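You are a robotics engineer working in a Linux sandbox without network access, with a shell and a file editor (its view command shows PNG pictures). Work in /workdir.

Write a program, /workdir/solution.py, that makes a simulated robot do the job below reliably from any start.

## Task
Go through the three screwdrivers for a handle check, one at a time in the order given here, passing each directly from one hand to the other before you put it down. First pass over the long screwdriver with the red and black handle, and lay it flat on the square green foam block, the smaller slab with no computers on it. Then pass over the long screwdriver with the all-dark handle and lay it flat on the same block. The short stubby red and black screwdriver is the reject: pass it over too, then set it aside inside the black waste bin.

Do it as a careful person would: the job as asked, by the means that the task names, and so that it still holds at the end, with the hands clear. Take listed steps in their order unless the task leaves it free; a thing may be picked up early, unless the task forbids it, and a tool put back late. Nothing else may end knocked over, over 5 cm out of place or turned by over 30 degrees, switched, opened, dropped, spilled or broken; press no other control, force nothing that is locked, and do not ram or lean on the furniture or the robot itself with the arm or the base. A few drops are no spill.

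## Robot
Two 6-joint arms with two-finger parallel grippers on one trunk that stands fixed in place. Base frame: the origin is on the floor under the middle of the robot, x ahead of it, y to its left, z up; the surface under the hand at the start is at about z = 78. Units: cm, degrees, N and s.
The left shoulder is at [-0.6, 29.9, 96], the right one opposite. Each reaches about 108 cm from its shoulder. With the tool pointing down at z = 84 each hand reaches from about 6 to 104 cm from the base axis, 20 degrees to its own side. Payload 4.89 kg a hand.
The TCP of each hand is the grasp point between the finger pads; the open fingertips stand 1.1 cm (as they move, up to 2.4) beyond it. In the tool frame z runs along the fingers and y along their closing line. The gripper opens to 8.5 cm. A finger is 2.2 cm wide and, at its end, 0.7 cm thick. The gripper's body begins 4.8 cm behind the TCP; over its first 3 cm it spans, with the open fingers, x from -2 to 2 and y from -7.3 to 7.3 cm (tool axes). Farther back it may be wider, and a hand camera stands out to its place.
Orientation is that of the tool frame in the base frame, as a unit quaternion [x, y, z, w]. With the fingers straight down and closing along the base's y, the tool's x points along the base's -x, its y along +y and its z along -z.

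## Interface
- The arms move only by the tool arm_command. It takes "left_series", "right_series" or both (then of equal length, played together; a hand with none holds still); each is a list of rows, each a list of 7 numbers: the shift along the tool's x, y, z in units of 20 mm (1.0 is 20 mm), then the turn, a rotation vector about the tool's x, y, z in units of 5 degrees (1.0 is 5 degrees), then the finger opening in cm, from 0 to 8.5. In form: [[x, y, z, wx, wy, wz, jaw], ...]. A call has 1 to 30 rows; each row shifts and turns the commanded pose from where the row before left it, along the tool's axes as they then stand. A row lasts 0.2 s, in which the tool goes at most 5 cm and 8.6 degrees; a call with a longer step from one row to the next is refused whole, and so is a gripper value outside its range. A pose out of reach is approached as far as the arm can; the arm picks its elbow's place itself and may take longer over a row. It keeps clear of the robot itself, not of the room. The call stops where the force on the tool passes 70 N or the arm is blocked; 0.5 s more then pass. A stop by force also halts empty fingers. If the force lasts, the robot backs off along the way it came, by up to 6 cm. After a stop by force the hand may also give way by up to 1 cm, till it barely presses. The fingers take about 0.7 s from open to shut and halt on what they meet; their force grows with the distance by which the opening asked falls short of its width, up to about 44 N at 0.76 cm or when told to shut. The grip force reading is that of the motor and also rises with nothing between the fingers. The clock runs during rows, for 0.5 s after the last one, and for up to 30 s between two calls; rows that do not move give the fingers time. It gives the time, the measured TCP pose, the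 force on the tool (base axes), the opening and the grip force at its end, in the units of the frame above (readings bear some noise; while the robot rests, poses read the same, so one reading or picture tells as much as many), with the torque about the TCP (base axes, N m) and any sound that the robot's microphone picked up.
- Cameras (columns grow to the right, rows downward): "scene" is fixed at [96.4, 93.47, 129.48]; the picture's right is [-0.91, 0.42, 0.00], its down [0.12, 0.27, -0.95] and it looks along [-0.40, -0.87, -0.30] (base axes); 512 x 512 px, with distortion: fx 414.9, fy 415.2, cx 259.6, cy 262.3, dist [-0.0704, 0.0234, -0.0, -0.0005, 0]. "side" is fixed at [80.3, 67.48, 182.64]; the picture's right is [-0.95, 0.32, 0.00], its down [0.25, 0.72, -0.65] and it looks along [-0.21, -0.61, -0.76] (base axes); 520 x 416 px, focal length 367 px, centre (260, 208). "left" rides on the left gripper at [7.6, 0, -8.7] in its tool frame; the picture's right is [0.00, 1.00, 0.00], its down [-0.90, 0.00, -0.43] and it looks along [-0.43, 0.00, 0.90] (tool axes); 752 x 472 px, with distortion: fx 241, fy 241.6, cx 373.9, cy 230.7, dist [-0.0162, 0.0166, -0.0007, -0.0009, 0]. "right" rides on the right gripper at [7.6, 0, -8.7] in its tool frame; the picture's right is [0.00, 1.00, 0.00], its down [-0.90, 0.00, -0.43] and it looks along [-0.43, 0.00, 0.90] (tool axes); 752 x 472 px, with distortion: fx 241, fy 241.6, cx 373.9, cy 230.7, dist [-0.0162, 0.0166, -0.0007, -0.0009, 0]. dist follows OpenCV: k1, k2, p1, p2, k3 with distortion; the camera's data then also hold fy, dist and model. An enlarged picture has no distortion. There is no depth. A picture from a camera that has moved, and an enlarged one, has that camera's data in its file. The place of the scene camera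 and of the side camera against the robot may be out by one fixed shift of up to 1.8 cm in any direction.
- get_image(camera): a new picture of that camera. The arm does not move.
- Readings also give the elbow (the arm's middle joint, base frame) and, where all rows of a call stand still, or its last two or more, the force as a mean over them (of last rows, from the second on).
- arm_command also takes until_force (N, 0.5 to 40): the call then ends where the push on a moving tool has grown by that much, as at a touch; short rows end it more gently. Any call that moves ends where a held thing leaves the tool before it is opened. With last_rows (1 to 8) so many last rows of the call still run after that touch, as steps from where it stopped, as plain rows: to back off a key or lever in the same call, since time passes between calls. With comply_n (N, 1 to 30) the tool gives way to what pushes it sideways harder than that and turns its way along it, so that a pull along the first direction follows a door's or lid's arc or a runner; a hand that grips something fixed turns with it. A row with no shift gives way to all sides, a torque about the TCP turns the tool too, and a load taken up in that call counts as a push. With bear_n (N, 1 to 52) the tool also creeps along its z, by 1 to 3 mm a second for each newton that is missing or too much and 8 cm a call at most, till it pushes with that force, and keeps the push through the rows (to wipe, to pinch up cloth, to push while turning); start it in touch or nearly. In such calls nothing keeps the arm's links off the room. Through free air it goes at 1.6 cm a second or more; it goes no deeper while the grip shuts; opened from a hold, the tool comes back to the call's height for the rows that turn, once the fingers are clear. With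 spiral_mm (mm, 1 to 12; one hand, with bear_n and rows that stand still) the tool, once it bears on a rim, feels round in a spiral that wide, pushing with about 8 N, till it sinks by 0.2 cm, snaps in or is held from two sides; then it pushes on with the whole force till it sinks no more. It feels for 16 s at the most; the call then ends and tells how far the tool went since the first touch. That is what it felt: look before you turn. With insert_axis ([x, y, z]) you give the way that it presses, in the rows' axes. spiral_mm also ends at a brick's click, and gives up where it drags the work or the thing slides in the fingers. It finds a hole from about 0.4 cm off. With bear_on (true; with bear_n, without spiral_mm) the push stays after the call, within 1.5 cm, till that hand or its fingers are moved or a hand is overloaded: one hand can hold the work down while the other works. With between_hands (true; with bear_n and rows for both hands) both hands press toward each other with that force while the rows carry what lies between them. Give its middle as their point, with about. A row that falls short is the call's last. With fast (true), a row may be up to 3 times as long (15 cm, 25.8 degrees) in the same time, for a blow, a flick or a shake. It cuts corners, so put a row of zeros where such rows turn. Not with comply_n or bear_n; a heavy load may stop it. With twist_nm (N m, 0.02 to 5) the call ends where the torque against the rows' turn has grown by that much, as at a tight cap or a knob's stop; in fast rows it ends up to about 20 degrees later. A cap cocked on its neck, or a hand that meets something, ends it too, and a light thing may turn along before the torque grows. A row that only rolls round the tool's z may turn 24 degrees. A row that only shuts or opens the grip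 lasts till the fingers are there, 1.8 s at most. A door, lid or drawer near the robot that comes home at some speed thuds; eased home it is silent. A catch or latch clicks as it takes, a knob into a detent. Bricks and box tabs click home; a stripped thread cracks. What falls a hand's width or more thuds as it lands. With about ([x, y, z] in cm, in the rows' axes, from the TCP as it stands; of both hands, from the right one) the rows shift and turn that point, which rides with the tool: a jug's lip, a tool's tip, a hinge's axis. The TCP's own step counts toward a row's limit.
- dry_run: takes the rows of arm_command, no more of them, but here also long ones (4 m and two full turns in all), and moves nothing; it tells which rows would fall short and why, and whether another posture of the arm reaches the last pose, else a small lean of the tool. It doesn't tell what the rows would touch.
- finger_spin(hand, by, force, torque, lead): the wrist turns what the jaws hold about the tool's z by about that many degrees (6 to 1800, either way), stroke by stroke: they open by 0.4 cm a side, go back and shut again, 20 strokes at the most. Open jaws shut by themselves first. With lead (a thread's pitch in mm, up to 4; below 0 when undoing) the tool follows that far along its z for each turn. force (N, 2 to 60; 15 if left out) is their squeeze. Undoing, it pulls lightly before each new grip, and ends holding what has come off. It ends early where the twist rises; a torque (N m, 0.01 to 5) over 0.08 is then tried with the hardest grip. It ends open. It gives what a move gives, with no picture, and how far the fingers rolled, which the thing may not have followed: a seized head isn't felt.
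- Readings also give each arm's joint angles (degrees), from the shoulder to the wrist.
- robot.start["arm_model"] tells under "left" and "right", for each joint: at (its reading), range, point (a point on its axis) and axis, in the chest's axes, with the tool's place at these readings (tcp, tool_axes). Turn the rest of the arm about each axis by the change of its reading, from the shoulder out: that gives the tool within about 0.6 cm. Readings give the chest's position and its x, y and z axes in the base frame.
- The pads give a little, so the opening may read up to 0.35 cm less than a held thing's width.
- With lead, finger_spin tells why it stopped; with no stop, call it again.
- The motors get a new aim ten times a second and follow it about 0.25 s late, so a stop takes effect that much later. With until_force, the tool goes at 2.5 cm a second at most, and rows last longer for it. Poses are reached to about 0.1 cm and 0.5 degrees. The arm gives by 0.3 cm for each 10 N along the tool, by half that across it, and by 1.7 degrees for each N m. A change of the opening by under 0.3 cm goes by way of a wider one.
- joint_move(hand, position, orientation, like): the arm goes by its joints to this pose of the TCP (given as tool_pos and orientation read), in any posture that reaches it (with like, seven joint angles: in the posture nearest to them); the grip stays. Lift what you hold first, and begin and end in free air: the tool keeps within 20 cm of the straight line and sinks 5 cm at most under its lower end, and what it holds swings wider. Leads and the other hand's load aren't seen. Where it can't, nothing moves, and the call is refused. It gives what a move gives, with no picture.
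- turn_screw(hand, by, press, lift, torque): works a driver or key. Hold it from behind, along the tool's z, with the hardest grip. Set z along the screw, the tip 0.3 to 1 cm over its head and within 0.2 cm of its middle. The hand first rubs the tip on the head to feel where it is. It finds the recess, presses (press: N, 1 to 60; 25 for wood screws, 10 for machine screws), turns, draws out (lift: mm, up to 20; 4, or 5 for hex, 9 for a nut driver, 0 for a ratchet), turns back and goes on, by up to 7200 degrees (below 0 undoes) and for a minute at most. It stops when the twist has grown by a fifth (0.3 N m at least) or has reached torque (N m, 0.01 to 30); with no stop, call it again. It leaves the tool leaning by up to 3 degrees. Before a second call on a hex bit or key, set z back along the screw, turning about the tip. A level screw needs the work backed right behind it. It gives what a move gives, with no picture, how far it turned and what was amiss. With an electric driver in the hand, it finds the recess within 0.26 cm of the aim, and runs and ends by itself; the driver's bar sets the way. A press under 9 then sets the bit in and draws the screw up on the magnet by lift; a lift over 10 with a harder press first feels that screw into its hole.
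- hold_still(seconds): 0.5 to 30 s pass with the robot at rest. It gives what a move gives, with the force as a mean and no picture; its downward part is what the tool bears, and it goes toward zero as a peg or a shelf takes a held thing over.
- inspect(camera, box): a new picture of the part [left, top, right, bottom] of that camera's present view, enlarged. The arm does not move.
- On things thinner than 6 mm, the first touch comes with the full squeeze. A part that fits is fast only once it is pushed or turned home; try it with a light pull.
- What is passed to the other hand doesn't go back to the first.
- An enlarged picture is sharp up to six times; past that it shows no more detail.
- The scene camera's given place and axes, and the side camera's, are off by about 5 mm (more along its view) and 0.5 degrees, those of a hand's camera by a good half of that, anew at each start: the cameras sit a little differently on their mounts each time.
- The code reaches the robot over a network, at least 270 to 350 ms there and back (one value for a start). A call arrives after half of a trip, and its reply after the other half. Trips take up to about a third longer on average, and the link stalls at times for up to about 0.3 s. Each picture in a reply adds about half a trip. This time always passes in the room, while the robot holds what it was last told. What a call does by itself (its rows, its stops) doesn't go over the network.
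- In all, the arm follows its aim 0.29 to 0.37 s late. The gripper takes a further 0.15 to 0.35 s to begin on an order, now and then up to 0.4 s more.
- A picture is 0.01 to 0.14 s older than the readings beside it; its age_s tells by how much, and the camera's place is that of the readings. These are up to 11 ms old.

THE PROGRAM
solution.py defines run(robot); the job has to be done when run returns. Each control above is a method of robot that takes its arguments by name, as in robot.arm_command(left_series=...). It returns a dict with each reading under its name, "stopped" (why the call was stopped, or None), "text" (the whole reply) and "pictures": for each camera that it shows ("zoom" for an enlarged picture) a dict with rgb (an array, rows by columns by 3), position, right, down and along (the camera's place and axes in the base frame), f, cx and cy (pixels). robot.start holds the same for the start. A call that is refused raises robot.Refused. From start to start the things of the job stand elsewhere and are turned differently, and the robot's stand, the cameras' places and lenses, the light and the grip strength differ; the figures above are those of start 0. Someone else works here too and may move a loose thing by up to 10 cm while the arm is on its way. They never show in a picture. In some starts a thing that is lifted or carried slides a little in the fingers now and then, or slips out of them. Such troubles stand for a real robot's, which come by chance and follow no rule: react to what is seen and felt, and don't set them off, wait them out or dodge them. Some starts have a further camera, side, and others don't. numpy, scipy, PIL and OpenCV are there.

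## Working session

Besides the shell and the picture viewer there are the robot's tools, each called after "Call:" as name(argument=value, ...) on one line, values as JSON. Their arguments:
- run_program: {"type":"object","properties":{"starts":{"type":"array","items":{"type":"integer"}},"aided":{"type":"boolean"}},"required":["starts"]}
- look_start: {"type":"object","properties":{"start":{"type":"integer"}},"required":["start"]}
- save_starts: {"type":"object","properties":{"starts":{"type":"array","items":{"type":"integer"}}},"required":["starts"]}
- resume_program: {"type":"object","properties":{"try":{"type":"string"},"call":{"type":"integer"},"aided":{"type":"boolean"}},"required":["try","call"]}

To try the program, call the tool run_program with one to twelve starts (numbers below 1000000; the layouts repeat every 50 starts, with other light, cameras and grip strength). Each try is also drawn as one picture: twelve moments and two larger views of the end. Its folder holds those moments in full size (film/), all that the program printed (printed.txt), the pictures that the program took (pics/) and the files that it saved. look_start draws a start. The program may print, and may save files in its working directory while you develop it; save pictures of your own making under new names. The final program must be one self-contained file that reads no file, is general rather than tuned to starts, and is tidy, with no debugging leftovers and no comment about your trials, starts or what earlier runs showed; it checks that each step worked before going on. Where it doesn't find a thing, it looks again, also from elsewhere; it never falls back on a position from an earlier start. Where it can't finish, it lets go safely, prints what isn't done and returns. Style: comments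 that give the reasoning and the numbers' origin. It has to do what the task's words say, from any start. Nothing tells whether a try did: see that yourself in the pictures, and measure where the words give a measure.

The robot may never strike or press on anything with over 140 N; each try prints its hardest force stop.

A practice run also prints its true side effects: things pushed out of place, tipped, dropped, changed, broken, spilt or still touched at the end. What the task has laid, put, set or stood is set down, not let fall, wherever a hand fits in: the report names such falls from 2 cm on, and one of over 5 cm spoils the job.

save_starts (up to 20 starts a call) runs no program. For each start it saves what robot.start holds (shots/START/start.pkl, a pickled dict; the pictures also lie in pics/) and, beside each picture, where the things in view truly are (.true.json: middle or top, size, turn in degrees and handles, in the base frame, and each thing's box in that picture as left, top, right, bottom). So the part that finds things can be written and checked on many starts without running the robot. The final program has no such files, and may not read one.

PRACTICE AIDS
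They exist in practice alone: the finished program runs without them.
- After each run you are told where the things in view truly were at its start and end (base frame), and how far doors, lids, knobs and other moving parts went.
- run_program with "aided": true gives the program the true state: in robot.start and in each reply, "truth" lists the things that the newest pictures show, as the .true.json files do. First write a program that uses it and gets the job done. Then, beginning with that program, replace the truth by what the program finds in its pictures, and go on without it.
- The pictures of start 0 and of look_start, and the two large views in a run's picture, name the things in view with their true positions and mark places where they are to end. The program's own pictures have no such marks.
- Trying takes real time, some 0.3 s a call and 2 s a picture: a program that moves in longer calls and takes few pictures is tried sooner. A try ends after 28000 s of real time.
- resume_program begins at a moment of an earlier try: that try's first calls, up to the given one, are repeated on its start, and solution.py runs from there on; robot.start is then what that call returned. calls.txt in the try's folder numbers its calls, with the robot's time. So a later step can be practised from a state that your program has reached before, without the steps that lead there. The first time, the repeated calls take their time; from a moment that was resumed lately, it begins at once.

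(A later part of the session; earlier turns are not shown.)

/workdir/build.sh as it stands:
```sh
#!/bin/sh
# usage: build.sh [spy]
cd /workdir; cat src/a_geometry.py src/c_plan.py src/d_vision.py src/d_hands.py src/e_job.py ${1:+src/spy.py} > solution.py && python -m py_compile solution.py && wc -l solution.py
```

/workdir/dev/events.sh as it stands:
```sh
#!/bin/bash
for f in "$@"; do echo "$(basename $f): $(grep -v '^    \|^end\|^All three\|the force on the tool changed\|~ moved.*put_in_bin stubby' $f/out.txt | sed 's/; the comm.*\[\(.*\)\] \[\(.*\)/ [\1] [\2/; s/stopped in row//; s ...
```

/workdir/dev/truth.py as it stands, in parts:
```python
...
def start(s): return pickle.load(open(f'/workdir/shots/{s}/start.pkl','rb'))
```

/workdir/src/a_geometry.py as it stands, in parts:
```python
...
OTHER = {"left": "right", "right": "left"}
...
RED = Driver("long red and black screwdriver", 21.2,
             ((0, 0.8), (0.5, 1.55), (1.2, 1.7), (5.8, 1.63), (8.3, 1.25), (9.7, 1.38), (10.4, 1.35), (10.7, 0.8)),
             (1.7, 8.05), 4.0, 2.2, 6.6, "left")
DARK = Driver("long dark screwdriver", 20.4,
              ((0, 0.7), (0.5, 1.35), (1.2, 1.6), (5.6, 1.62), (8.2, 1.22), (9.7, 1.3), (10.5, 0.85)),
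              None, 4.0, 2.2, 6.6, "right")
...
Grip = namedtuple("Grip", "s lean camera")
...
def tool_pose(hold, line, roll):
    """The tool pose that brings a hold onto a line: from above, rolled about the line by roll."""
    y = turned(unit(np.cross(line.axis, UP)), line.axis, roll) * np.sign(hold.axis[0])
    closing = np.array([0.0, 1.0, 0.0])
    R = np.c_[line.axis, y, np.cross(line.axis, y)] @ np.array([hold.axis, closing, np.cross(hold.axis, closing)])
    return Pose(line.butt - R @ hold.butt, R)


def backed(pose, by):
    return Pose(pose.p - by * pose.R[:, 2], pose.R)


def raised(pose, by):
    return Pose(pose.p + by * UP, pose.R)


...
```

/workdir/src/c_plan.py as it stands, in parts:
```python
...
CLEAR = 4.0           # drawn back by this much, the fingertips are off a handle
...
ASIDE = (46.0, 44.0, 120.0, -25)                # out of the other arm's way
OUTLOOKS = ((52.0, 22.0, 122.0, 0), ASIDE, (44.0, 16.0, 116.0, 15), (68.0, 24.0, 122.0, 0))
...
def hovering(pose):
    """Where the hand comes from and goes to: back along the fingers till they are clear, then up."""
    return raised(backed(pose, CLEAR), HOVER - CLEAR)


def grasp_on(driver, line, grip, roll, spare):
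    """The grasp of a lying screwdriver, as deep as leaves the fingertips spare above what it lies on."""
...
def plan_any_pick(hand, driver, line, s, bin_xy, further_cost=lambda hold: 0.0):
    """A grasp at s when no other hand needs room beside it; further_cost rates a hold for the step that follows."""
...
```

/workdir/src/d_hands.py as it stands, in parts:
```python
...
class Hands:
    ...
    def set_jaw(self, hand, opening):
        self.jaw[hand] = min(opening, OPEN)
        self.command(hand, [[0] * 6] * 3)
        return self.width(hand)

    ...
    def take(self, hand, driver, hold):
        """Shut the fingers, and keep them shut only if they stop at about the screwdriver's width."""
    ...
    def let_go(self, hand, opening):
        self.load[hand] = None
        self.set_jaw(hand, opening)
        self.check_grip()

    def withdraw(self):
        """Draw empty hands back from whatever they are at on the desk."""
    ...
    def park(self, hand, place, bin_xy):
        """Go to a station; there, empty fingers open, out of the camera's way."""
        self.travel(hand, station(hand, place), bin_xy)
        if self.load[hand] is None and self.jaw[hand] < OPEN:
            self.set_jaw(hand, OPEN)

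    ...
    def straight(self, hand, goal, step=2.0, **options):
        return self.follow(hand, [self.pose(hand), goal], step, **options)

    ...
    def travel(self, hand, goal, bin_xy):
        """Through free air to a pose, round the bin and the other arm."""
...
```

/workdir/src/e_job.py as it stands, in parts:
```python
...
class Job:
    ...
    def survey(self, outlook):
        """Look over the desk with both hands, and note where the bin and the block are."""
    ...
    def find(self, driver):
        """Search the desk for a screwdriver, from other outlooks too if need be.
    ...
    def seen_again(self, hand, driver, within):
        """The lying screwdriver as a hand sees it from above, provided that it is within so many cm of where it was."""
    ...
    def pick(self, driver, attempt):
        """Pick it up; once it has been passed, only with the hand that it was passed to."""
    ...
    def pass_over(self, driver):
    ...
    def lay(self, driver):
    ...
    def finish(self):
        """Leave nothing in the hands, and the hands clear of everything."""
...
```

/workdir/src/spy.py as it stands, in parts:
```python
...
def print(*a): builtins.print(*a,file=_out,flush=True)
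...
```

View /workdir/runs/011_start33/film.png

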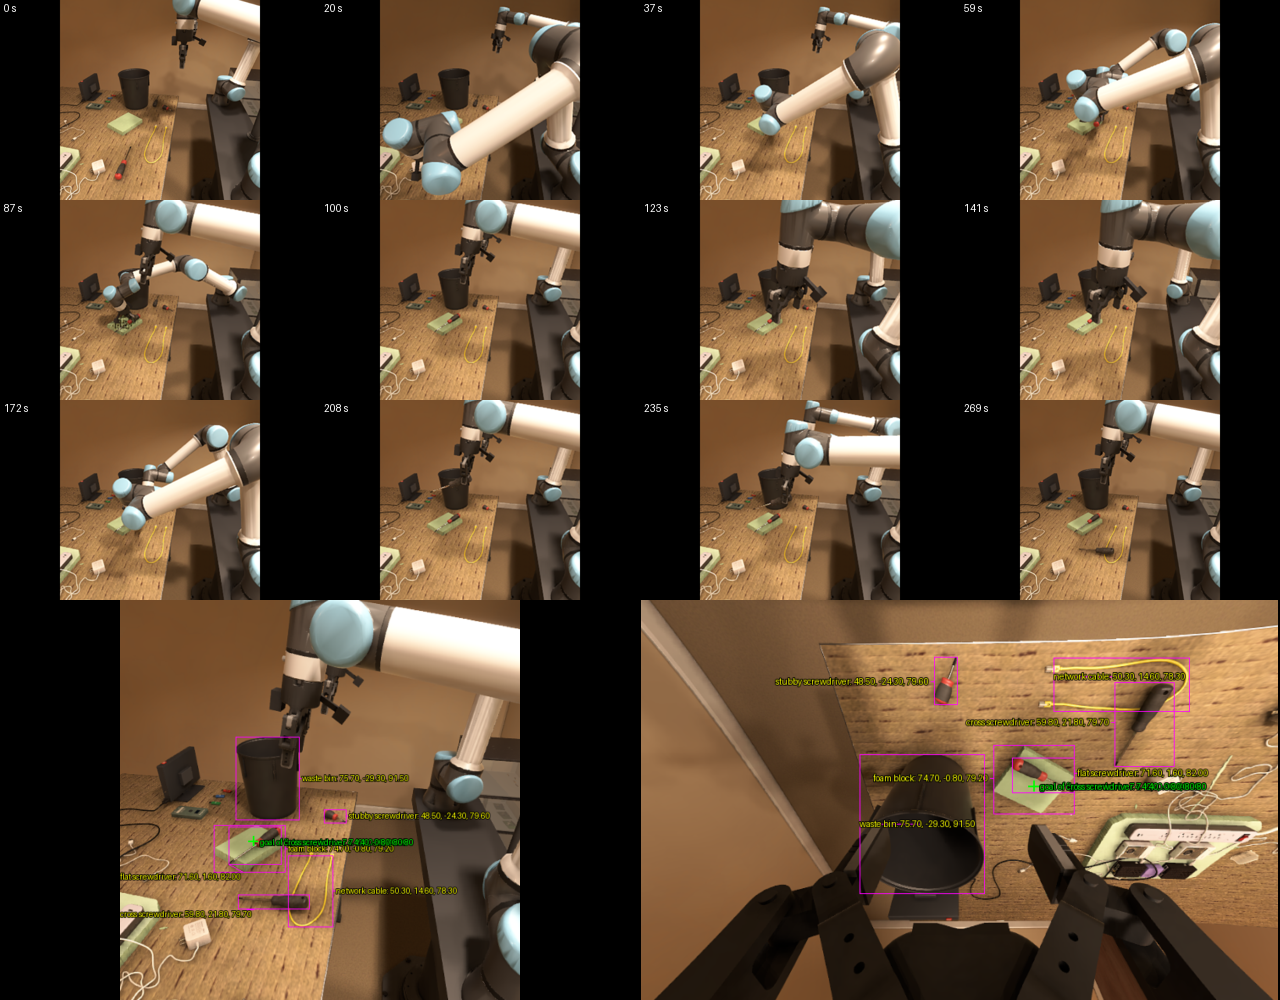

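```bash
cd /workdir/runs/011_start33; ls . pics | head -70; cut -c1-170 calls.txt | sed -n 30,75p
```

```text
.:
calls.txt
film
film.png
pics
printed.txt
solution.py

pics:
000_left.json
000_left.png
000_right.json
000_right.png
000_scene.json
000_scene.png
000_side.json
000_side.png
004_left.json
004_left.png
005_right.json
005_right.png
006_zoom.json
006_zoom.png
012_left.json
012_left.png
015_left.json
015_left.png
023_left.json
023_left.png
024_right.json
024_right.png
035_left.json
035_left.png
036_right.json
036_right.png
042_left.json
042_left.png
043_right.json
043_right.png
054_left.json
054_left.png
055_right.json
055_right.png
056_zoom.json
056_zoom.png
057_left.json
057_left.png
059_right.json
059_right.png
060_zoom.json
060_zoom.png
067_right.json
067_right.png
075_right.json
075_right.png
084_left.json
084_left.png
085_right.json
085_right.png
095_left.json
095_left.png
096_right.json
096_right.png
100_left.json
100_left.png
101_right.json
101_right.png
102_left.json
102_left.png
103_right.json
30 73.5 s arm_command
31 77.9 s arm_command
32 78.2 s get_image
33 78.7 s get_image
34 82.9 s arm_command
35 87.0 s arm_command
36 88.5 s arm_command
37 90.5 s arm_command
38 93.0 s arm_command
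39 97.8 s arm_command
40 99.9 s arm_command
41 100.2 s get_image
42 100.7 s get_image
43 105.1 s inspect
44 106.9 s get_image
45 107.4 s get_image
46 112.3 s inspect
47 115.8 s arm_command
48 118.6 s arm_command
49 123.3 s arm_command
50 126.4 s arm_command
51 126.7 s get_image
52 129.9 s arm_command
53 134.1 s arm_command
54 140.7 s arm_command
55 143.4 s arm_command
56 146.0 s arm_command
57 146.2 s get_image
58 149.8 s arm_command
59 151.9 s arm_command
60 154.4 s arm_command
61 156.8 s arm_command
62 161.0 s arm_command
63 164.8 s arm_command
64 165.1 s get_image
65 165.5 s get_image
66 172.0 s arm_command
67 174.2 s arm_command
68 177.5 s arm_command
69 179.6 s arm_command
70 181.8 s arm_command
71 184.3 s arm_command
72 186.2 s arm_command
73 186.5 s get_image
74 187.0 s get_image
75 195.2 s arm_command
```

```bash
cd /workdir; python - <<'E'
from PIL import Image
import glob
fs=['084_left','085_right','095_left','096_right']
im=Image.new('RGB',(1504,944))
for i,f in enumerate(fs): im.paste(Image.open(f'runs/011_start33/pics/{f}.png'),(752*(i%2),472*(i//2)))
im.save('dev/m.png')
E
./build.sh spy
```

```text
1566 solution.py
```

View /workdir/dev/m.png

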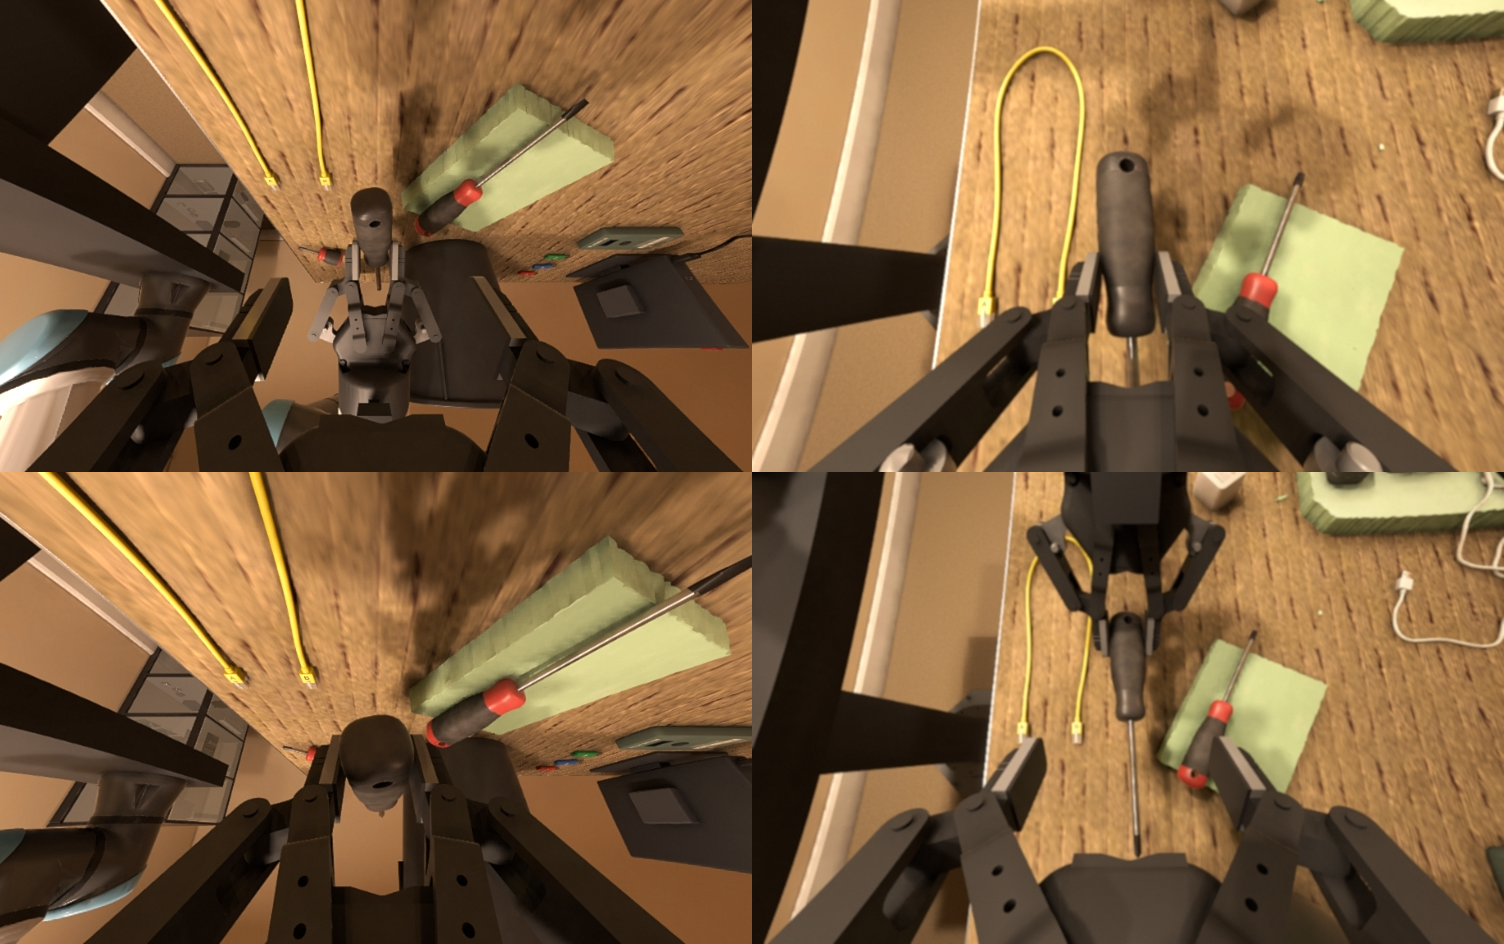

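Call:
run_program(starts=[33,83,133,50,52,53,55,56], aided=true)

```text
start 33: the program ran to its end; ended at 370 s after 136 calls; force stops 0; side effects: none; picture: runs/012_start33/film.png
truly, at the start (base frame, cm): flat screwdriver middle [63.3, 29.7, 79.5], turned -87.0 degrees; foam block middle [74.6, -0.8, 79.2], turned -15.0 degrees; cross screwdriver middle [59.9, -36.2, 79.5], turned -88.0 degrees; stubby screwdriver middle [48.5, -24.3, 79.6], turned 156.0 degrees; waste bin middle [75.7, -29.3, 91.5], turned -93.0 degrees
truly, at the end (base frame, cm): flat screwdriver middle [71.5, 1.8, 82.0], turned 62.0 degrees; foam block middle [74.6, -0.8, 79.2], turned -15.0 degrees; cross screwdriver middle [77.3, -3.2, 82.0], turned -115.0 degrees; stubby screwdriver middle [70.8, -32.0, 81.7], turned -137.0 degrees; waste bin middle [75.7, -29.3, 91.5], turned -92.0 degrees; network cable middle [50.3, 14.6, 78.3]
truly, parts that move: node 1 cooling fan turns from 0 (shut) to 360 (open) degrees: -0 at the start, -0 to -0 on the way, -0 at the end; yellow cable b-end plug latch turns from 0 (shut) to 4 (open) degrees: -0 at the start, -0 to -0 on the way, -0 at the end; yellow cable a-end plug latch turns from 0 (shut) to 4 (open) degrees: -0 at the start, -0 to -0 on the way, -0 at the end; charge level button slides from 0 (shut) to 1 (open) mm: -0 at the start, -0 to -0 on the way, -0 at the end

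start 83: the program ran to its end; ended at 300 s after 129 calls; force stops 0; side effects: flat screwdriver doesn't lie flat; picture: runs/012_start83/film.png
truly, at the start (base frame, cm): flat screwdriver middle [63.3, 29.7, 79.5], turned -87.0 degrees; foam block middle [74.6, -0.8, 79.2], turned -15.0 degrees; cross screwdriver middle [59.9, -36.2, 79.5], turned -88.0 degrees; stubby screwdriver middle [48.5, -24.3, 79.6], turned 156.0 degrees; waste bin middle [75.7, -29.3, 91.5], turned -93.0 degrees
truly, at the end (base frame, cm): flat screwdriver middle [67.7, 30.0, 78.7], turned -101.0 degrees; foam block middle [74.6, -0.8, 79.2], turned -15.0 degrees; cross screwdriver middle [59.9, -36.2, 79.5], turned -88.0 degrees; stubby screwdriver middle [48.5, -24.3, 79.6], turned 156.0 degrees; waste bin middle [75.7, -29.3, 91.5], turned -93.0 degrees; network cable middle [50.3, 14.6, 78.3]
truly, parts that move: node 1 cooling fan turns from 0 (shut) to 360 (open) degrees: -0 at the start, -0 to -0 on the way, -0 at the end

start 133: the program ran to its end; ended at 428 s after 152 calls; force stops 0; side effects: none; picture: runs/012_start133/film.png
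truly, at the start (base frame, cm): flat screwdriver middle [63.3, 29.7, 79.5], turned -87.0 degrees; foam block middle [74.6, -0.8, 79.2], turned -15.0 degrees; cross screwdriver middle [59.9, -36.2, 79.5], turned -88.0 degrees; stubby screwdriver middle [48.5, -24.3, 79.6], turned 156.0 degrees; waste bin middle [75.7, -29.3, 91.5], turned -92.0 degrees
truly, at the end (base frame, cm): flat screwdriver middle [72.6, 1.8, 82.0], turned 61.0 degrees; foam block middle [74.6, -0.8, 79.2], turned -15.0 degrees; cross screwdriver middle [78.5, -1.3, 82.0], turned 61.0 degrees; stubby screwdriver middle [70.9, -31.8, 81.6], turned -136.0 degrees; waste bin middle [75.7, -29.3, 91.5], turned -92.0 degrees; network cable middle [50.3, 14.6, 78.3]
truly, parts that move: node 1 cooling fan turns from 0 (shut) to 360 (open) degrees: -0 at the start, -0 to -0 on the way, -0 at the end; yellow cable b-end plug latch turns from 0 (shut) to 4 (open) degrees: -0 at the start, -0 to -0 on the way, -0 at the end; yellow cable a-end plug latch turns from 0 (shut) to 4 (open) degrees: -0 at the start, -0 to -0 on the way, -0 at the end; charge level button slides from 0 (shut) to 1 (open) mm: -0 at the start, -0 to -0 on the way, -0 at the end

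start 50: the program ran to its end; ended at 376 s after 135 calls; force stops 0; side effects: none; picture: runs/012_start50/film.png
truly, at the start (base frame, cm): flat screwdriver middle [59.9, 38.3, 79.5], turned -48.0 degrees; foam block middle [70.5, -0.3, 79.2], turned 6.0 degrees; cross screwdriver middle [56.3, -39.5, 79.5], turned 174.0 degrees; stubby screwdriver middle [55.3, -18.1, 79.6], turned -52.0 degrees; waste bin middle [83.2, -35.5, 91.5], turned -166.0 degrees
truly, at the end (base frame, cm): flat screwdriver middle [73.5, 0.2, 82.0], turned 84.0 degrees; foam block middle [70.5, -0.2, 79.2], turned 6.0 degrees; cross screwdriver middle [67.5, 1.2, 82.0], turned 78.0 degrees; stubby screwdriver middle [78.0, -37.5, 81.7], turned -137.0 degrees; waste bin middle [83.2, -35.5, 91.5], turned -166.0 degrees; network cable middle [50.3, 14.6, 78.3]
truly, parts that move: grey cable a-end plug latch turns from 0 (shut) to 4 (open) degrees: -0 at the start, -0 to -0 on the way, -0 at the end; yellow cable a-end plug latch turns from 0 (shut) to 4 (open) degrees: -0 at the start, -0 to -0 on the way, -0 at the end; yellow cable b-end plug latch turns from 0 (shut) to 4 (open) degrees: -0 at the start, -0 to -0 on the way, -0 at the end; charge level button slides from 0 (shut) to 1 (open) mm: -0 at the start, -0 to -0 on the way, -0 at the end; monitor power button slides from 0 (shut) to 2 (open) mm: -0 at the start, -0 to -0 on the way, -0 at the end

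start 52: the program ran to its end; ended at 398 s after 146 calls; force stops 0; side effects: none; picture: runs/012_start52/film.png
truly, at the start (base frame, cm): flat screwdriver middle [55.0, 38.2, 79.5], turned -171.0 degrees; foam block middle [73.2, 9.2, 79.2], turned 128.0 degrees; cross screwdriver middle [59.8, -43.1, 79.5], turned 50.0 degrees; stubby screwdriver middle [49.9, -16.6, 79.6], turned 161.0 degrees; waste bin middle [84.2, -28.1, 91.5], turned 78.0 degrees
truly, at the end (base frame, cm): flat screwdriver middle [69.9, 10.8, 82.0], turned -153.0 degrees; foam block middle [73.1, 9.1, 79.2], turned 128.0 degrees; cross screwdriver middle [75.1, 6.1, 82.0], turned 27.0 degrees; stubby screwdriver middle [79.1, -30.2, 81.7], turned -144.0 degrees; waste bin middle [84.2, -28.1, 91.5], turned 78.0 degrees; network cable middle [50.3, 14.6, 78.3]
truly, parts that move: node 1 cooling fan turns from 0 (shut) to 360 (open) degrees: -0 at the start, -0 to -0 on the way, -0 at the end; power strip switch turns from -11 (shut) to 11 (open) degrees: -11 at the start, -11 to -11 on the way, -11 at the end; yellow cable b-end plug latch turns from 0 (shut) to 4 (open) degrees: -0 at the start, -0 to -0 on the way, -0 at the end; yellow cable a-end plug latch turns from 0 (shut) to 4 (open) degrees: -0 at the start, -0 to -0 on the way, -0 at the end; node 1 power button slides from 0 (shut) to 1 (open) mm: -0 at the start, -0 to -0 on the way, -0 at the end; charge level button slides from 0 (shut) to 1 (open) mm: -0 at the start, -0 to -0 on the way, -0 at the end; monitor power button slides from 0 (shut) to 2 (open) mm: -0 at the start, -0 to -0 on the way, -0 at the end

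start 53: the program ran to its end; ended at 359 s after 131 calls; force stops 0; side effects: none; picture: runs/012_start53/film.png
truly, at the start (base frame, cm): flat screwdriver middle [54.8, 22.6, 79.5], turned -80.0 degrees; foam block middle [75.4, 1.8, 79.2], turned -167.0 degrees; cross screwdriver middle [51.1, -39.6, 79.5], turned 71.0 degrees; stubby screwdriver middle [41.0, -15.1, 79.6], turned -112.0 degrees; waste bin middle [76.4, -34.1, 91.5], turned -162.0 degrees
truly, at the end (base frame, cm): flat screwdriver middle [71.9, 2.7, 82.0], turned 90.0 degrees; foam block middle [75.4, 1.8, 79.2], turned -167.0 degrees; cross screwdriver middle [79.0, 3.6, 82.0], turned 86.0 degrees; stubby screwdriver middle [71.4, -36.0, 81.5], turned -146.0 degrees; waste bin middle [76.4, -34.1, 91.5], turned -162.0 degrees; network cable middle [45.3, 14.6, 78.3]
truly, parts that move: yellow cable a-end plug latch turns from 0 (shut) to 4 (open) degrees: -0 at the start, -0 to -0 on the way, -0 at the end; yellow cable b-end plug latch turns from 0 (shut) to 4 (open) degrees: -0 at the start, -0 to -0 on the way, -0 at the end; charge level button slides from 0 (shut) to 1 (open) mm: -0 at the start, -0 to -0 on the way, -0 at the end

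start 55: the program ran to its end; ended at 370 s after 135 calls; force stops 0; side effects: none; picture: runs/012_start55/film.png
truly, at the start (base frame, cm): flat screwdriver middle [51.6, 38.7, 79.5], turned -161.0 degrees; foam block middle [77.1, -0.7, 79.2], turned -5.0 degrees; cross screwdriver middle [53.0, -32.0, 79.5], turned 90.0 degrees; stubby screwdriver middle [47.4, -12.8, 79.6], turned 88.0 degrees; waste bin middle [73.5, -31.0, 91.5], turned 125.0 degrees
truly, at the end (base frame, cm): flat screwdriver middle [73.6, 1.3, 82.0], turned 72.0 degrees; foam block middle [77.1, -0.7, 79.2], turned -5.0 degrees; cross screwdriver middle [80.4, 0.2, 82.0], turned 71.0 degrees; stubby screwdriver middle [68.3, -33.0, 81.6], turned -143.0 degrees; waste bin middle [73.5, -31.0, 91.5], turned 125.0 degrees; network cable middle [45.3, 14.6, 78.3]
truly, parts that move: node 1 cooling fan turns from 0 (shut) to 360 (open) degrees: -0 at the start, -0 to -0 on the way, -0 at the end; power strip switch turns from -11 (shut) to 11 (open) degrees: -11 at the start, -11 to -11 on the way, -11 at the end; yellow cable b-end plug latch turns from 0 (shut) to 4 (open) degrees: -0 at the start, -0 to -0 on the way, -0 at the end; yellow cable a-end plug latch turns from 0 (shut) to 4 (open) degrees: -0 at the start, -0 to -0 on the way, -0 at the end; charge level button slides from 0 (shut) to 1 (open) mm: -0 at the start, -0 to -0 on the way, -0 at the end; monitor power button slides from 0 (shut) to 2 (open) mm: -0 at the start, -0 to -0 on the way, -0 at the end

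start 56: the program ran to its end; ended at 359 s after 133 calls; force stops 0; side effects: none; picture: runs/012_start56/film.png
truly, at the start (base frame, cm): flat screwdriver middle [63.5, 25.6, 79.5], turned 78.0 degrees; foam block middle [71.4, 1.1, 79.2], turned 95.0 degrees; cross screwdriver middle [59.8, -43.9, 79.5], turned -148.0 degrees; stubby screwdriver middle [58.8, -18.3, 79.6], turned -58.0 degrees; waste bin middle [84.8, -26.2, 91.5], turned -174.0 degrees
truly, at the end (base frame, cm): flat screwdriver middle [69.5, 3.3, 82.0], turned 176.0 degrees; foam block middle [71.4, 1.1, 79.2], turned 95.0 degrees; cross screwdriver middle [71.0, -4.1, 82.0], turned -15.0 degrees; stubby screwdriver middle [79.7, -28.5, 81.4], turned -134.0 degrees; waste bin middle [84.8, -26.2, 91.5], turned -174.0 degrees; network cable middle [50.3, 14.6, 78.3]
truly, parts that move: yellow cable b-end plug latch turns from 0 (shut) to 4 (open) degrees: -0 at the start, -0 to -0 on the way, -0 at the end; yellow cable a-end plug latch turns from 0 (shut) to 4 (open) degrees: -0 at the start, -0 to -0 on the way, -0 at the end; node 1 power button slides from 0 (shut) to 1 (open) mm: -0 at the start, -0 to -0 on the way, -0 at the end; monitor power button slides from 0 (shut) to 2 (open) mm: -0 at the start, -0 to -0 on the way, -0 at the end; charge level button slides from 0 (shut) to 1 (open) mm: -0 at the start, -0 to -0 on the way, -0 at the end
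```

```bash
cd /workdir; dev/events.sh runs/012_start*; cat runs/012_start33/out.txt | cut -c1-170
```

```text
012_start133:    ! 100 264.2 pick stubby  8 (left hand): the held thing left the tool [50.39, -25.19, 89.82] [46.15, -44.01, 120.12]|stubby screwdriver: it slipped out of the left hand|
012_start33: 
012_start50: 
012_start52:    ~ moved 93 pick stubby stubby [49.9, -16.6, 79.6] 161.0 -> [47.4, -23.4, 78.9] 154.0 166|doubt 94 pick stubby|stubby screwdriver: it isn't where it was seen|
012_start53: 
012_start55: 
012_start56: 
012_start83:    ! 17 37.5 pass_over flat  1 (left hand): the held thing left the tool [62.66, 39.48, 90.28] [45.95, -43.99, 119.92]|RED: it slipped out of the left hand|RED: the fingers met something|RED: the fingers met something|RED: the fingers met something|RED: the fingers met something|RED: the fingers met something|RED: the fingers met something|RED: the fingers met something|Not done: RED, DARK, stubby screwdriver.|
    bin 4 [ 0.66 -0.78]
    foam 4 find flat/survey [-0.43 -0.17] 0.3
    cand 5 flat e1.11 0.89 0.73 sh 0.6 0.13 [-0.2 -0.  -0.   0.1  0. ]
    fit 9 pick flat/seen_again m0.86 c0.93 [-0.1  0.1 -0.  -0.2  0. ]
    took 14 left 3.37 s 2.1 axis [-0.85  0.    0.53]
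    held 19 pass_over flat/check_hold m0.75 fit [ 0.3 -0.   0.1  0.5  2.5] plan [-0.2 -0.   0.2  0.5  0.1]
    took 23 right 3.2 s 6.7 axis [ 0.91  0.   -0.41]
    letgo 24 left [62.05 11.05 90.19]
    held 28 pass_over flat/check_hold m0.78 fit [ 0.2 -0.1 -0.  -0.2  0.3] plan [-0.2 -0.   0.3 -0.2  0.6]
    block 33 m0.88 [0.18 0.08] 0.4
   ! 35 90.1 lay flat stopped in row 15 (right hand): the force on the tool changed by as mu 8.54 3.2 [52.06, 22.03, 122.03] [70.01, -1.47, 82.95]
    letgo 37 right [70.02 -1.46 82.97]
    bin 42 [ 0.58 -0.71]
    foam 42 find flat/survey [-0.42 -0.1 ] 0.2
    cand 43 flat e1.04 0.81 0.62 0.62 sh 0.6 0.15 [-0.7  0.3  0.  -0.3 -0. ]
    bin 45 [ 0.58 -0.7 ]
    foam 45 find cross/survey [-0.42 -0.09] 0.2
    cand 46 cross e1.09 0.92 0.81 sh 0.34 0.13 [-0.2 -0.1  0.   0.4  0. ]
    fit 51 pick cross/seen_again m0.73 c0.84 [ 0.4  0.3 -0.  -4.1  0. ]
    took 59 right 3.1 s 7.0 axis [ 0.85  0.   -0.53]
    held 65 pass_over cross/check_hold m0.80 fit [ 0.5 -0.   0.4 -3.2 -2.2] plan [ 0.4  0.   0.1 -3.2 -0.4]
    took 69 left 3.4 s 2.2 axis [-0.91  0.    0.41]
    letgo 70 right [60.03  0.87 90.81]
    held 74 pass_over cross/check_hold m0.76 fit [ 0.4 -0.   0.5 -3.1  0.4] plan [ 0.4  0.   0.1 -3.1 -0.1]
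    block 78 m0.83 [0.14 0.31] -0.9
   ! 80 207.5 lay cross stopped in row 16 (left hand): the force on the tool changed by as muc 3.4 8.51 [80.77, 3.94, 82.87] [51.98, -21.98, 121.99]
    letgo 82 left [80.7   3.93 82.88]
    bin 87 [ 0.68 -0.72]
    foam 87 find cross/survey [-0.5  -0.07] 0.6
    cand 88 cross e1.11 0.88 0.79 0.68 sh 0.6 0.21 [-0.   0.4 -0.   0.9  0. ]
    bin 90 [ 0.65 -0.68]
    foam 90 find stubby/survey [-0.49 -0.08] 0.6
    cand 91 stubby e1.08 0.85 0.75 sh 0.6 0.07 [-0.  -0.  -0.  -0.2  0. ]
    fit 95 pick stubby/seen_again m0.86 c0.93 [-0.3  0.   0.  -0.9  0. ]
    took 100 left 3.56 s 2.2 axis [0.99 0.   0.16]
    held 105 pass_over stubby/check_hold m0.84 fit [-0.2  0.2  0.1 -9.1 -5.4] plan [-0.3  0.3  0.1 -7.4 -3.4]
    took 109 right 0.56 s 8.2 axis [-0.57  0.   -0.82]
    letgo 110 left [52.51 10.31 92.05]
    held 114 pass_over stubby/check_hold m0.80 fit [-0.2 -0.7 -0.1 -7.5 -0.8] plan [-0.2 -0.4 -0.2 -6.6 -1. ]
    bin 119 [-0.08 -0.29]
   ! 124 337.5 put_in_bin stopped in row 23 (right hand): the force on the tool changed by as mu 8.52 0.56 [51.87, 22.15, 122.02] [71.88, -30.95, 86.93]
   ~ moved 126 put_in_bin stubby [72.9, -30.4, 82.9] -129.0 -> [70.8, -32.0, 81.7] -137.0 119
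    letgo 126 right [ 71.88 -30.95  86.93]
    bin 132 [ 0.71 -0.77]
    foam 132 find flat/survey [-0.5  -0.07] 0.6
    cand 133 flat e1.04 0.81 0.62 0.62 sh 0.6 0.15 [-0.7  0.3  0.  -0.2 -0. ]
    bin 135 [ 0.7  -0.76]
    foam 135 find cross/survey [-0.51 -0.08] 0.6
    cand 136 cross e1.10 0.87 0.79 0.68 sh 0.6 0.2 [-0.   0.4 -0.   0.7  0. ]
All three were passed over; the long ones lie on the block, the stubby is in the bin.
end 358.2 {'flat': ([71.5, 1.8, 82.0], 62.0, 0), 'foam': ([74.6, -0.8, 79.2], -15.0, 0), 'cross': ([77.3, -3.2, 82.0], -115.0, 0), 'stubby': ([70.8, -32.0, 81.7], -137.0,
```

```bash
cd /workdir; cat runs/012_start83/out.txt | cut -c1-250 | head -50; tail -1 runs/012_start83/out.txt; ls runs/012_start83/pics | head -60 | tr '\n' ' '
```

```text
    bin 4 [ 0.5  -0.34]
    foam 4 find flat/survey [-0.08  0.12] -0.1
    cand 5 flat e1.11 0.89 0.73 sh 0.6 0.13 [-0.4  0.2 -0.   0.   0. ]
    fit 9 pick flat/seen_again m0.87 c0.92 [-0.1 -0.  -0.  -0.2  0. ]
    took 15 left 3.37 s 2.1 axis [-0.85  0.    0.53]
   ! 17 37.5 pass_over flat stopped in row 1 (left hand): the held thing left the tool; the comman 0.0 8.55 [62.66, 39.48, 90.28] [45.95, -43.99, 119.92]
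long red and black screwdriver: it slipped out of the left hand
    bin 23 [ 0.46 -0.35]
    foam 23 find flat/survey [-0.07  0.09] -0.1
    cand 24 flat e1.05 0.82 0.69 sh 0.6 0.21 [-0.4  0.2  0.2  0.2 -0.4]
    fit 28 pick flat/seen_again m0.82 c0.94 [-0.1 -0.   0.1 -0.1 -0.4]
   ! 33 73.4 pick flat stopped in row 7 (left hand): the force on the tool changed by as much 5.2 8.55 [69.69, 39.95, 83.11] [45.9, -44.01, 119.99]
long red and black screwdriver: the fingers met something
    bin 39 [ 0.48 -0.36]
    foam 39 find flat/survey [-0.06  0.09] -0.1
    cand 40 flat e1.06 0.83 0.69 sh 0.6 0.21 [-0.4  0.2  0.2  0.2 -0.4]
    fit 44 pick flat/seen_again m0.81 c0.94 [-0.1  0.   0.1 -0.1 -0.4]
   ! 48 109.4 pick flat stopped in row 8 (left hand): the force on the tool changed by as much 5.19 8.55 [69.76, 39.98, 83.07] [45.99, -43.99, 120.05]
long red and black screwdriver: the fingers met something
    bin 54 [ 0.42 -0.32]
    foam 54 find flat/survey [-0.08  0.11] -0.1
    cand 55 flat e1.06 0.83 0.69 sh 0.6 0.22 [-0.4  0.2  0.2  0.3 -0.4]
    fit 59 pick flat/seen_again m0.82 c0.94 [-0.1 -0.   0.1  0.  -0.4]
   ! 63 145.1 pick flat stopped in row 7 (left hand): the force on the tool changed by as much 5.21 8.55 [69.82, 39.97, 83.03] [45.93, -44.12, 120.04]
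long red and black screwdriver: the fingers met something
    bin 69 [ 0.4  -0.31]
    foam 69 find flat/survey [-0.1   0.11] 0.0
    cand 70 flat e1.06 0.83 0.69 sh 0.6 0.21 [-0.4  0.2  0.2  0.3 -0.4]
    fit 74 pick flat/seen_again m0.82 c0.94 [-0.1  0.   0.1 -0.  -0.4]
   ! 79 182.0 pick flat stopped in row 7 (left hand): the force on the tool changed by as much 5.19 8.55 [69.76, 39.95, 82.94] [45.94, -44.0, 119.92]
long red and black screwdriver: the fingers met something
    bin 85 [ 0.42 -0.33]
    foam 85 find flat/survey [-0.08  0.1 ] -0.1
    cand 86 flat e1.06 0.84 0.7 sh 0.6 0.21 [-0.4  0.2  0.2  0.3 -0.4]
    fit 90 pick flat/seen_again m0.81 c0.94 [-0.1  0.   0.1 -0.  -0.4]
   ! 94 216.8 pick flat stopped in row 8 (left hand): the force on the tool changed by as much 5.19 8.55 [69.69, 39.81, 82.87] [45.91, -43.91, 119.88]
long red and black screwdriver: the fingers met something
    bin 100 [ 0.47 -0.33]
    foam 100 find flat/survey [-0.1   0.09] -0.1
    cand 101 flat e1.05 0.83 0.69 sh 0.6 0.22 [-0.4  0.2  0.2  0.3 -0.4]
    fit 105 pick flat/seen_again m0.83 c0.94 [-0.1 -0.   0.1  0.1 -0.4]
   ! 110 252.9 pick flat stopped in row 8 (left hand): the force on the tool changed by as much 5.21 8.55 [69.66, 39.84, 82.7] [46.0, -43.97, 120.0]
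long red and black screwdriver: the fingers met something
    bin 116 [ 0.44 -0.36]
    foam 116 find flat/survey [-0.08  0.09] -0.2
    cand 117 flat e1.06 0.83 0.7 sh 0.6 0.22 [-0.4  0.2  0.2  0.4 -0.4]
    fit 121 pick flat/seen_again m0.85 c0.94 [-0.2  0.   0.1  0.1 -0.4]
   ! 125 288.2 pick flat stopped in row 10 (left hand): the force on the tool changed by as muc 5.21 8.55 [69.68, 39.45, 82.15] [45.83, -44.05, 119.99]
long red and black screwdriver: the fingers met something
Not done: long red and black screwdriver, long dark screwdriver, stubby screwdriver.
end 300.3 {'flat': ([67.7, 30.0, 78.7], -101.0, 173), 'foam': ([74.6, -0.8, 79.2], -15.0, 0), 'cross': ([59.9, -36.2, 79.5], -88.0, 0), 'stubby': ([48.5, -24.3, 79.6], 156.0, 0), 'waste': ([75.7, -29.3, 91.5], -93.0, 0)}
000_left.json 000_left.png 000_right.json 000_right.png 000_scene.json 000_scene.png 000_side.json 000_side.png 004_left.json 004_left.png 005_right.json 005_right.png 006_zoom.json 006_zoom.png 012_left.json 012_left.png 017_left.json 017_left.png 029_left.json 029_left.png 031_right.json 031_right.png 032_zoom.json 032_zoom.png 038_left.json 038_left.png 043_left.json 043_left.png 051_left.json 051_left.png 052_right.json 052_right.png 054_zoom.json 054_zoom.png 060_left.json 060_left.png 063_left.json 063_left.png 071_left.json 071_left.png 072_right.json 072_right.png 073_zoom.json 073_zoom.png 079_left.json 079_left.png 082_left.json 082_left.png 090_left.json 090_left.png 091_right.json 091_right.png 092_zoom.json 092_zoom.png 098_left.json 098_left.png 102_left.json 102_left.png 110_left.json 110_left.png 
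```

View /workdir/runs/012_start83/film.png

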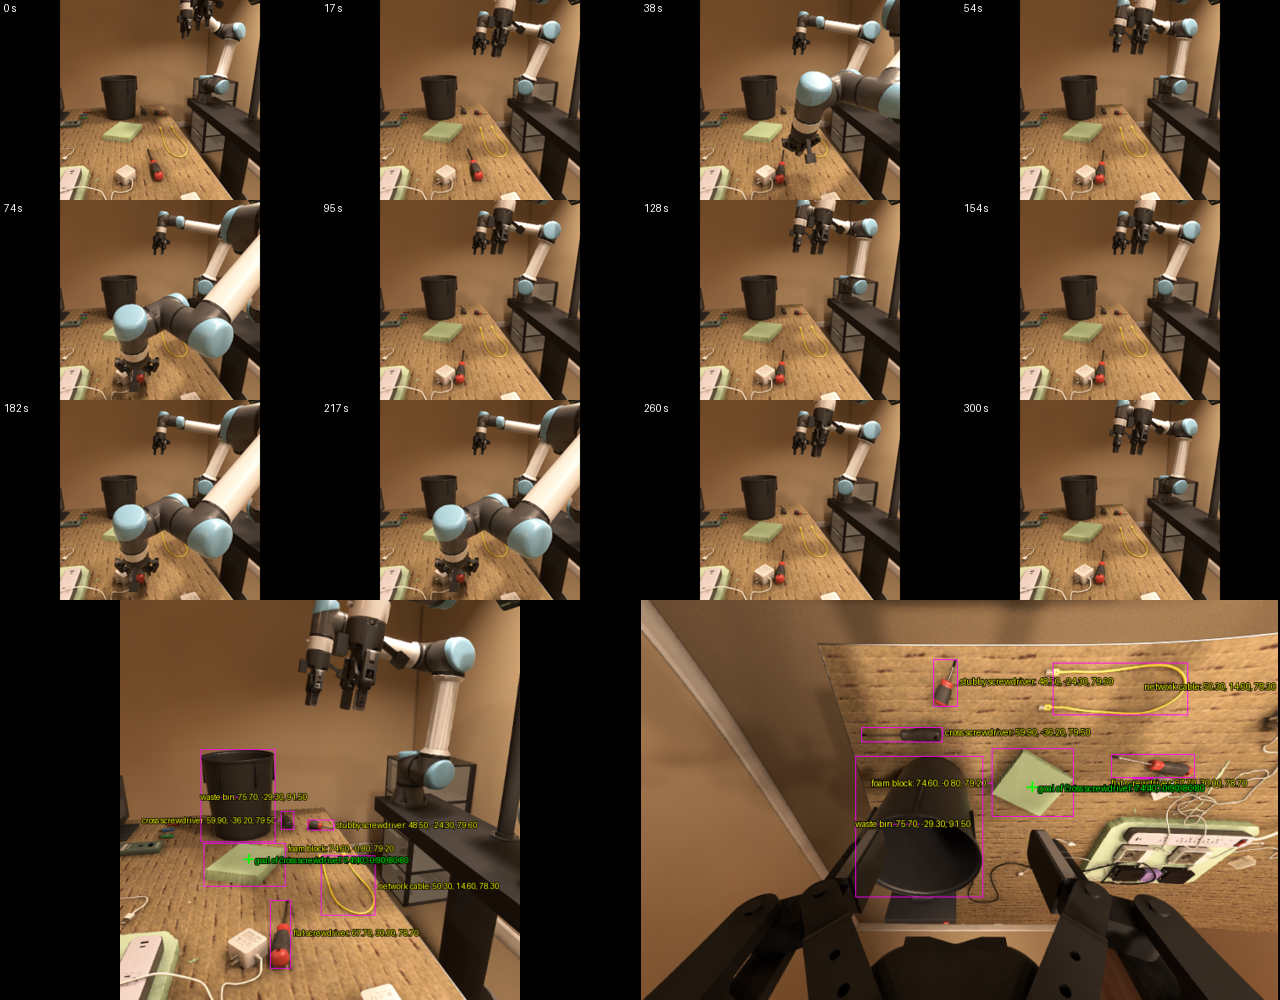

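```bash
cd /workdir; for f in runs/0{07,08,09,10,12}_start*; do [ -f $f/out.txt ] && python - $f <<'E'
import sys,re
t=open(sys.argv[1]+'/out.txt').read()
e=[l for l in t.split('\n') if l.startswith('end')]
if e and ('slip' in t or 'left the tool' in t or 'moved' in t.replace('moved','',1)):
    try:
        d=eval(e[0][e[0].index('{'):]); print(sys.argv[1],{k:(v[0][2],v[2]) for k,v in d.items() if k in('flat','cross')}, 'slip' if 'left the tool' in t or 'slip' in t else '')
    except Exception as x: print(sys.argv[1],e[0][:200])
E
done; cat runs/012_start83/printed.txt | tail -5; grep -rl "lie flat" runs/*/*.txt | head
python - <<'E'
from PIL import Image
fs=['032_zoom','038_left','043_left']
im=Image.new('RGB',(1504,944))
for i,f in enumerate(fs): 
    a=Image.open(f'/workdir/runs/012_start83/pics/{f}.png'); a.thumbnail((752,472)); im.paste(a,(752*(i%2),472*(i//2)))
im.save('/workdir/dev/m.png')
E
```

```text
runs/009_start16 {'flat': (82.0, 0), 'cross': (82.0, 0)} 
runs/009_start17 {'flat': (82.0, 0), 'cross': (82.0, 0)} 
runs/009_start18 {'flat': (82.0, 0), 'cross': (82.0, 0)} 
runs/009_start19 {'flat': (82.0, 0), 'cross': (82.0, 0)} slip
runs/009_start2 {'flat': (82.0, 0), 'cross': (82.0, 0)} slip
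runs/009_start6 {'flat': (82.0, 0), 'cross': (82.0, 0)} 
runs/010_start20 {'flat': (82.0, 0), 'cross': (82.0, 0)} slip
runs/010_start21 {'flat': (82.0, 0), 'cross': (79.5, 0)} 
runs/010_start22 {'flat': (82.0, 0), 'cross': (82.0, 0)} 
runs/010_start24 {'flat': (82.0, 0), 'cross': (82.0, 0)} 
runs/010_start25 {'flat': (82.0, 0), 'cross': (82.0, 0)} 
runs/010_start26 {'flat': (82.0, 22), 'cross': (82.0, 0)} slip
runs/010_start27 {'flat': (82.0, 0), 'cross': (82.0, 22)} 
runs/010_start28 {'flat': (82.0, 0), 'cross': (82.0, 22)} slip
runs/010_start29 {'flat': (82.0, 0), 'cross': (82.0, 0)} 
runs/010_start30 {'flat': (82.0, 0), 'cross': (82.0, 0)} 
runs/010_start31 {'flat': (82.0, 0), 'cross': (82.0, 0)} 
runs/010_start32 {'flat': (82.0, 0), 'cross': (79.5, 0)} 
runs/012_start133 {'flat': (82.0, 0), 'cross': (82.0, 0)} slip
runs/012_start52 {'flat': (82.0, 0), 'cross': (82.0, 0)} 
runs/012_start83 {'flat': (78.7, 173), 'cross': (79.5, 0)} slip
```

View /workdir/dev/m.png

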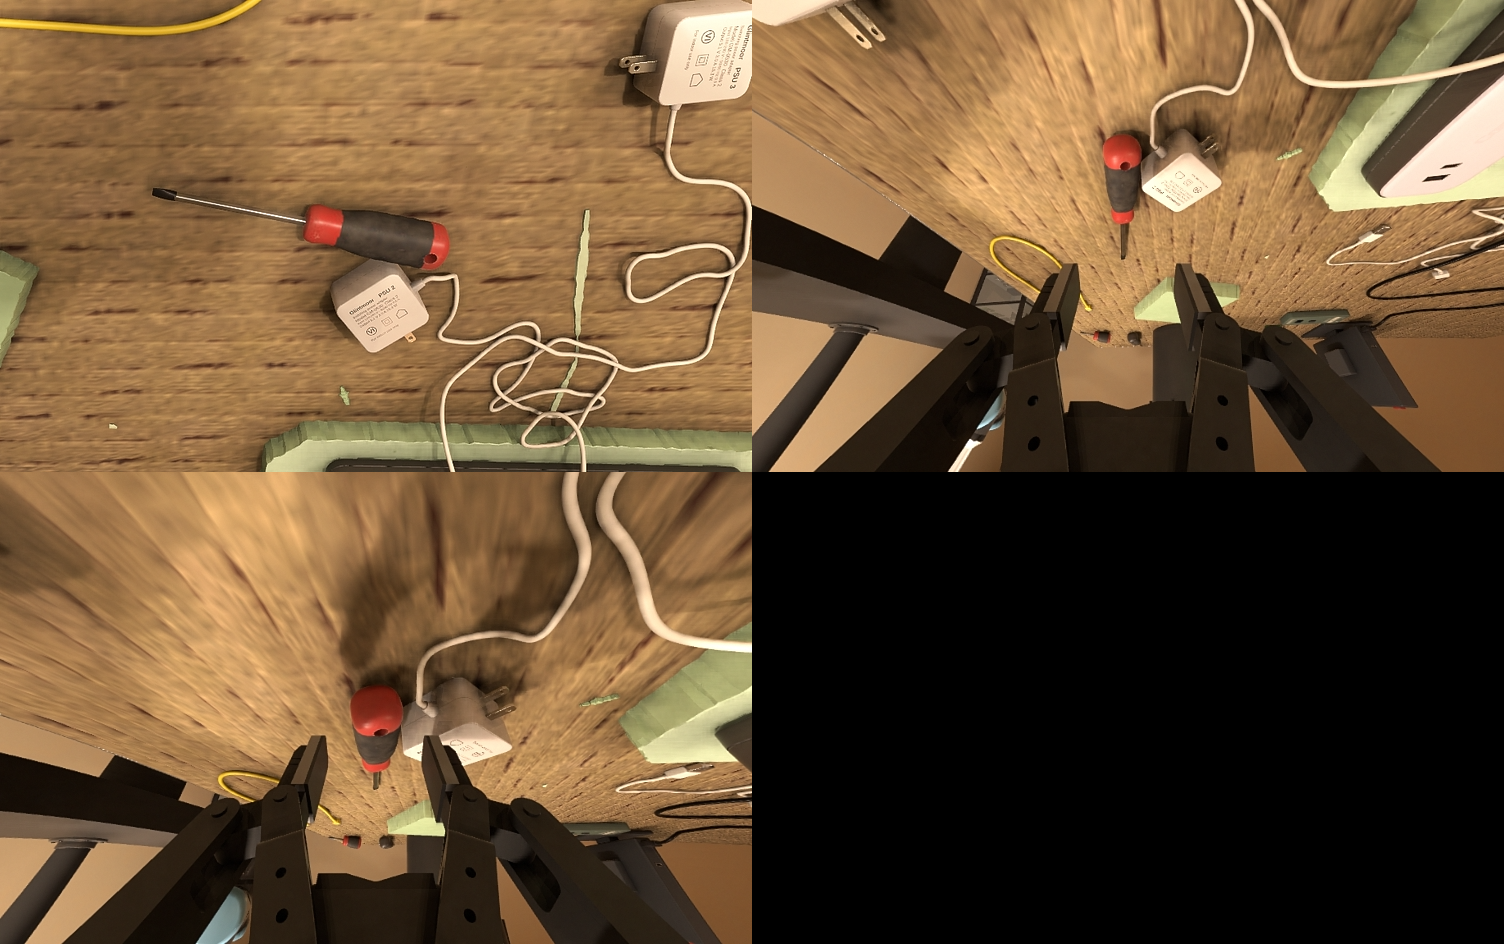

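```bash
cd /workdir; cat > src/exp2.py <<'E'

# experiment: roll the long screwdrivers by known angles
def run(robot):
    job=Job(robot); H=job.hands; out=open('out.txt','w')
    T={o['name'].split()[0]:o for o in robot.start['truth'] if o['name'] in ('foam block','waste bin') or o['name'].endswith(' screwdriver')}
    job.survey(OUTLOOKS[0])
    refs=[(70.5,-.3),(87.3,-2.5),(73.2,9.2),(75.4,1.8)]
    k=int(np.argmin([np.linalg.norm(job.foam.xy-r) for r in refs]))
    totals={RED:(45,90,135,180)[k],DARK:(180,157.5,67.5,45)[k]}
    def tilt(name):
        r=robot.get_image(camera=hand); return [(o['centre'],o['yaw'],o['tilt']) for o in r['truth'] if o['name']==name]
    for d,name in ((RED,'flat screwdriver'),(DARK,'cross screwdriver')):
        hand=d.giver; left=totals[d]; job.find(d); H.park(OTHER[hand],ASIDE,job.bin)
        try:
            while left>1:
                r=min(45,left); left-=r
                g=plan_any_pick(hand,d,job.lines[d],4.5,job.bin); cam=int(np.sign(g.hold.axis[0]))
                H.set_jaw(hand,5.0); H.travel(hand,hovering(g.pose),job.bin)
                job.lines[d]=line=job.seen_again(hand,d,4.0)
                print(name,left+r,tilt(name),file=out,flush=True)
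                g=grasp_on(d,line,Grip(4.5,-4,cam),-12 if r>30 else 0,0.2)
                H.travel(hand,hovering(g.pose),job.bin); H.straight(hand,backed(g.pose,CLEAR)); H.straight(hand,g.pose,0.5,until_force=8)
                H.take(hand,d,g.hold); H.straight(hand,raised(g.pose,3))
                P=tool_pose(g.hold,line,r-12 if r>30 else r)
                H.straight(hand,raised(P,3)); H.straight(hand,raised(P,-0.5),0.2,until_force=4)
                H.let_go(hand,4.0); H.straight(hand,backed(P,5)); H.straight(hand,hovering(P))
            job.find(d); job.second=None
            job.pick(d,0); print(name,'rolled',tilt(name),file=out,flush=True); job.pass_over(d); job.lay(d); job.find(d)
            print(name,'laid',tilt(name),file=out,flush=True)
        except Trouble as t: print(name,t,file=out,flush=True); H.withdraw()
    job.finish()
    r=robot.get_image(camera='right'); print([(o['name'],o['centre'],o['tilt']) for o in r['truth'] if o['name'] in('flat screwdriver','cross screwdriver')])
E
cat src/a_geometry.py src/c_plan.py src/d_vision.py src/d_hands.py src/e_job.py src/exp2.py > solution.py; python -m py_compile solution.py
```

```text
(no output)
```

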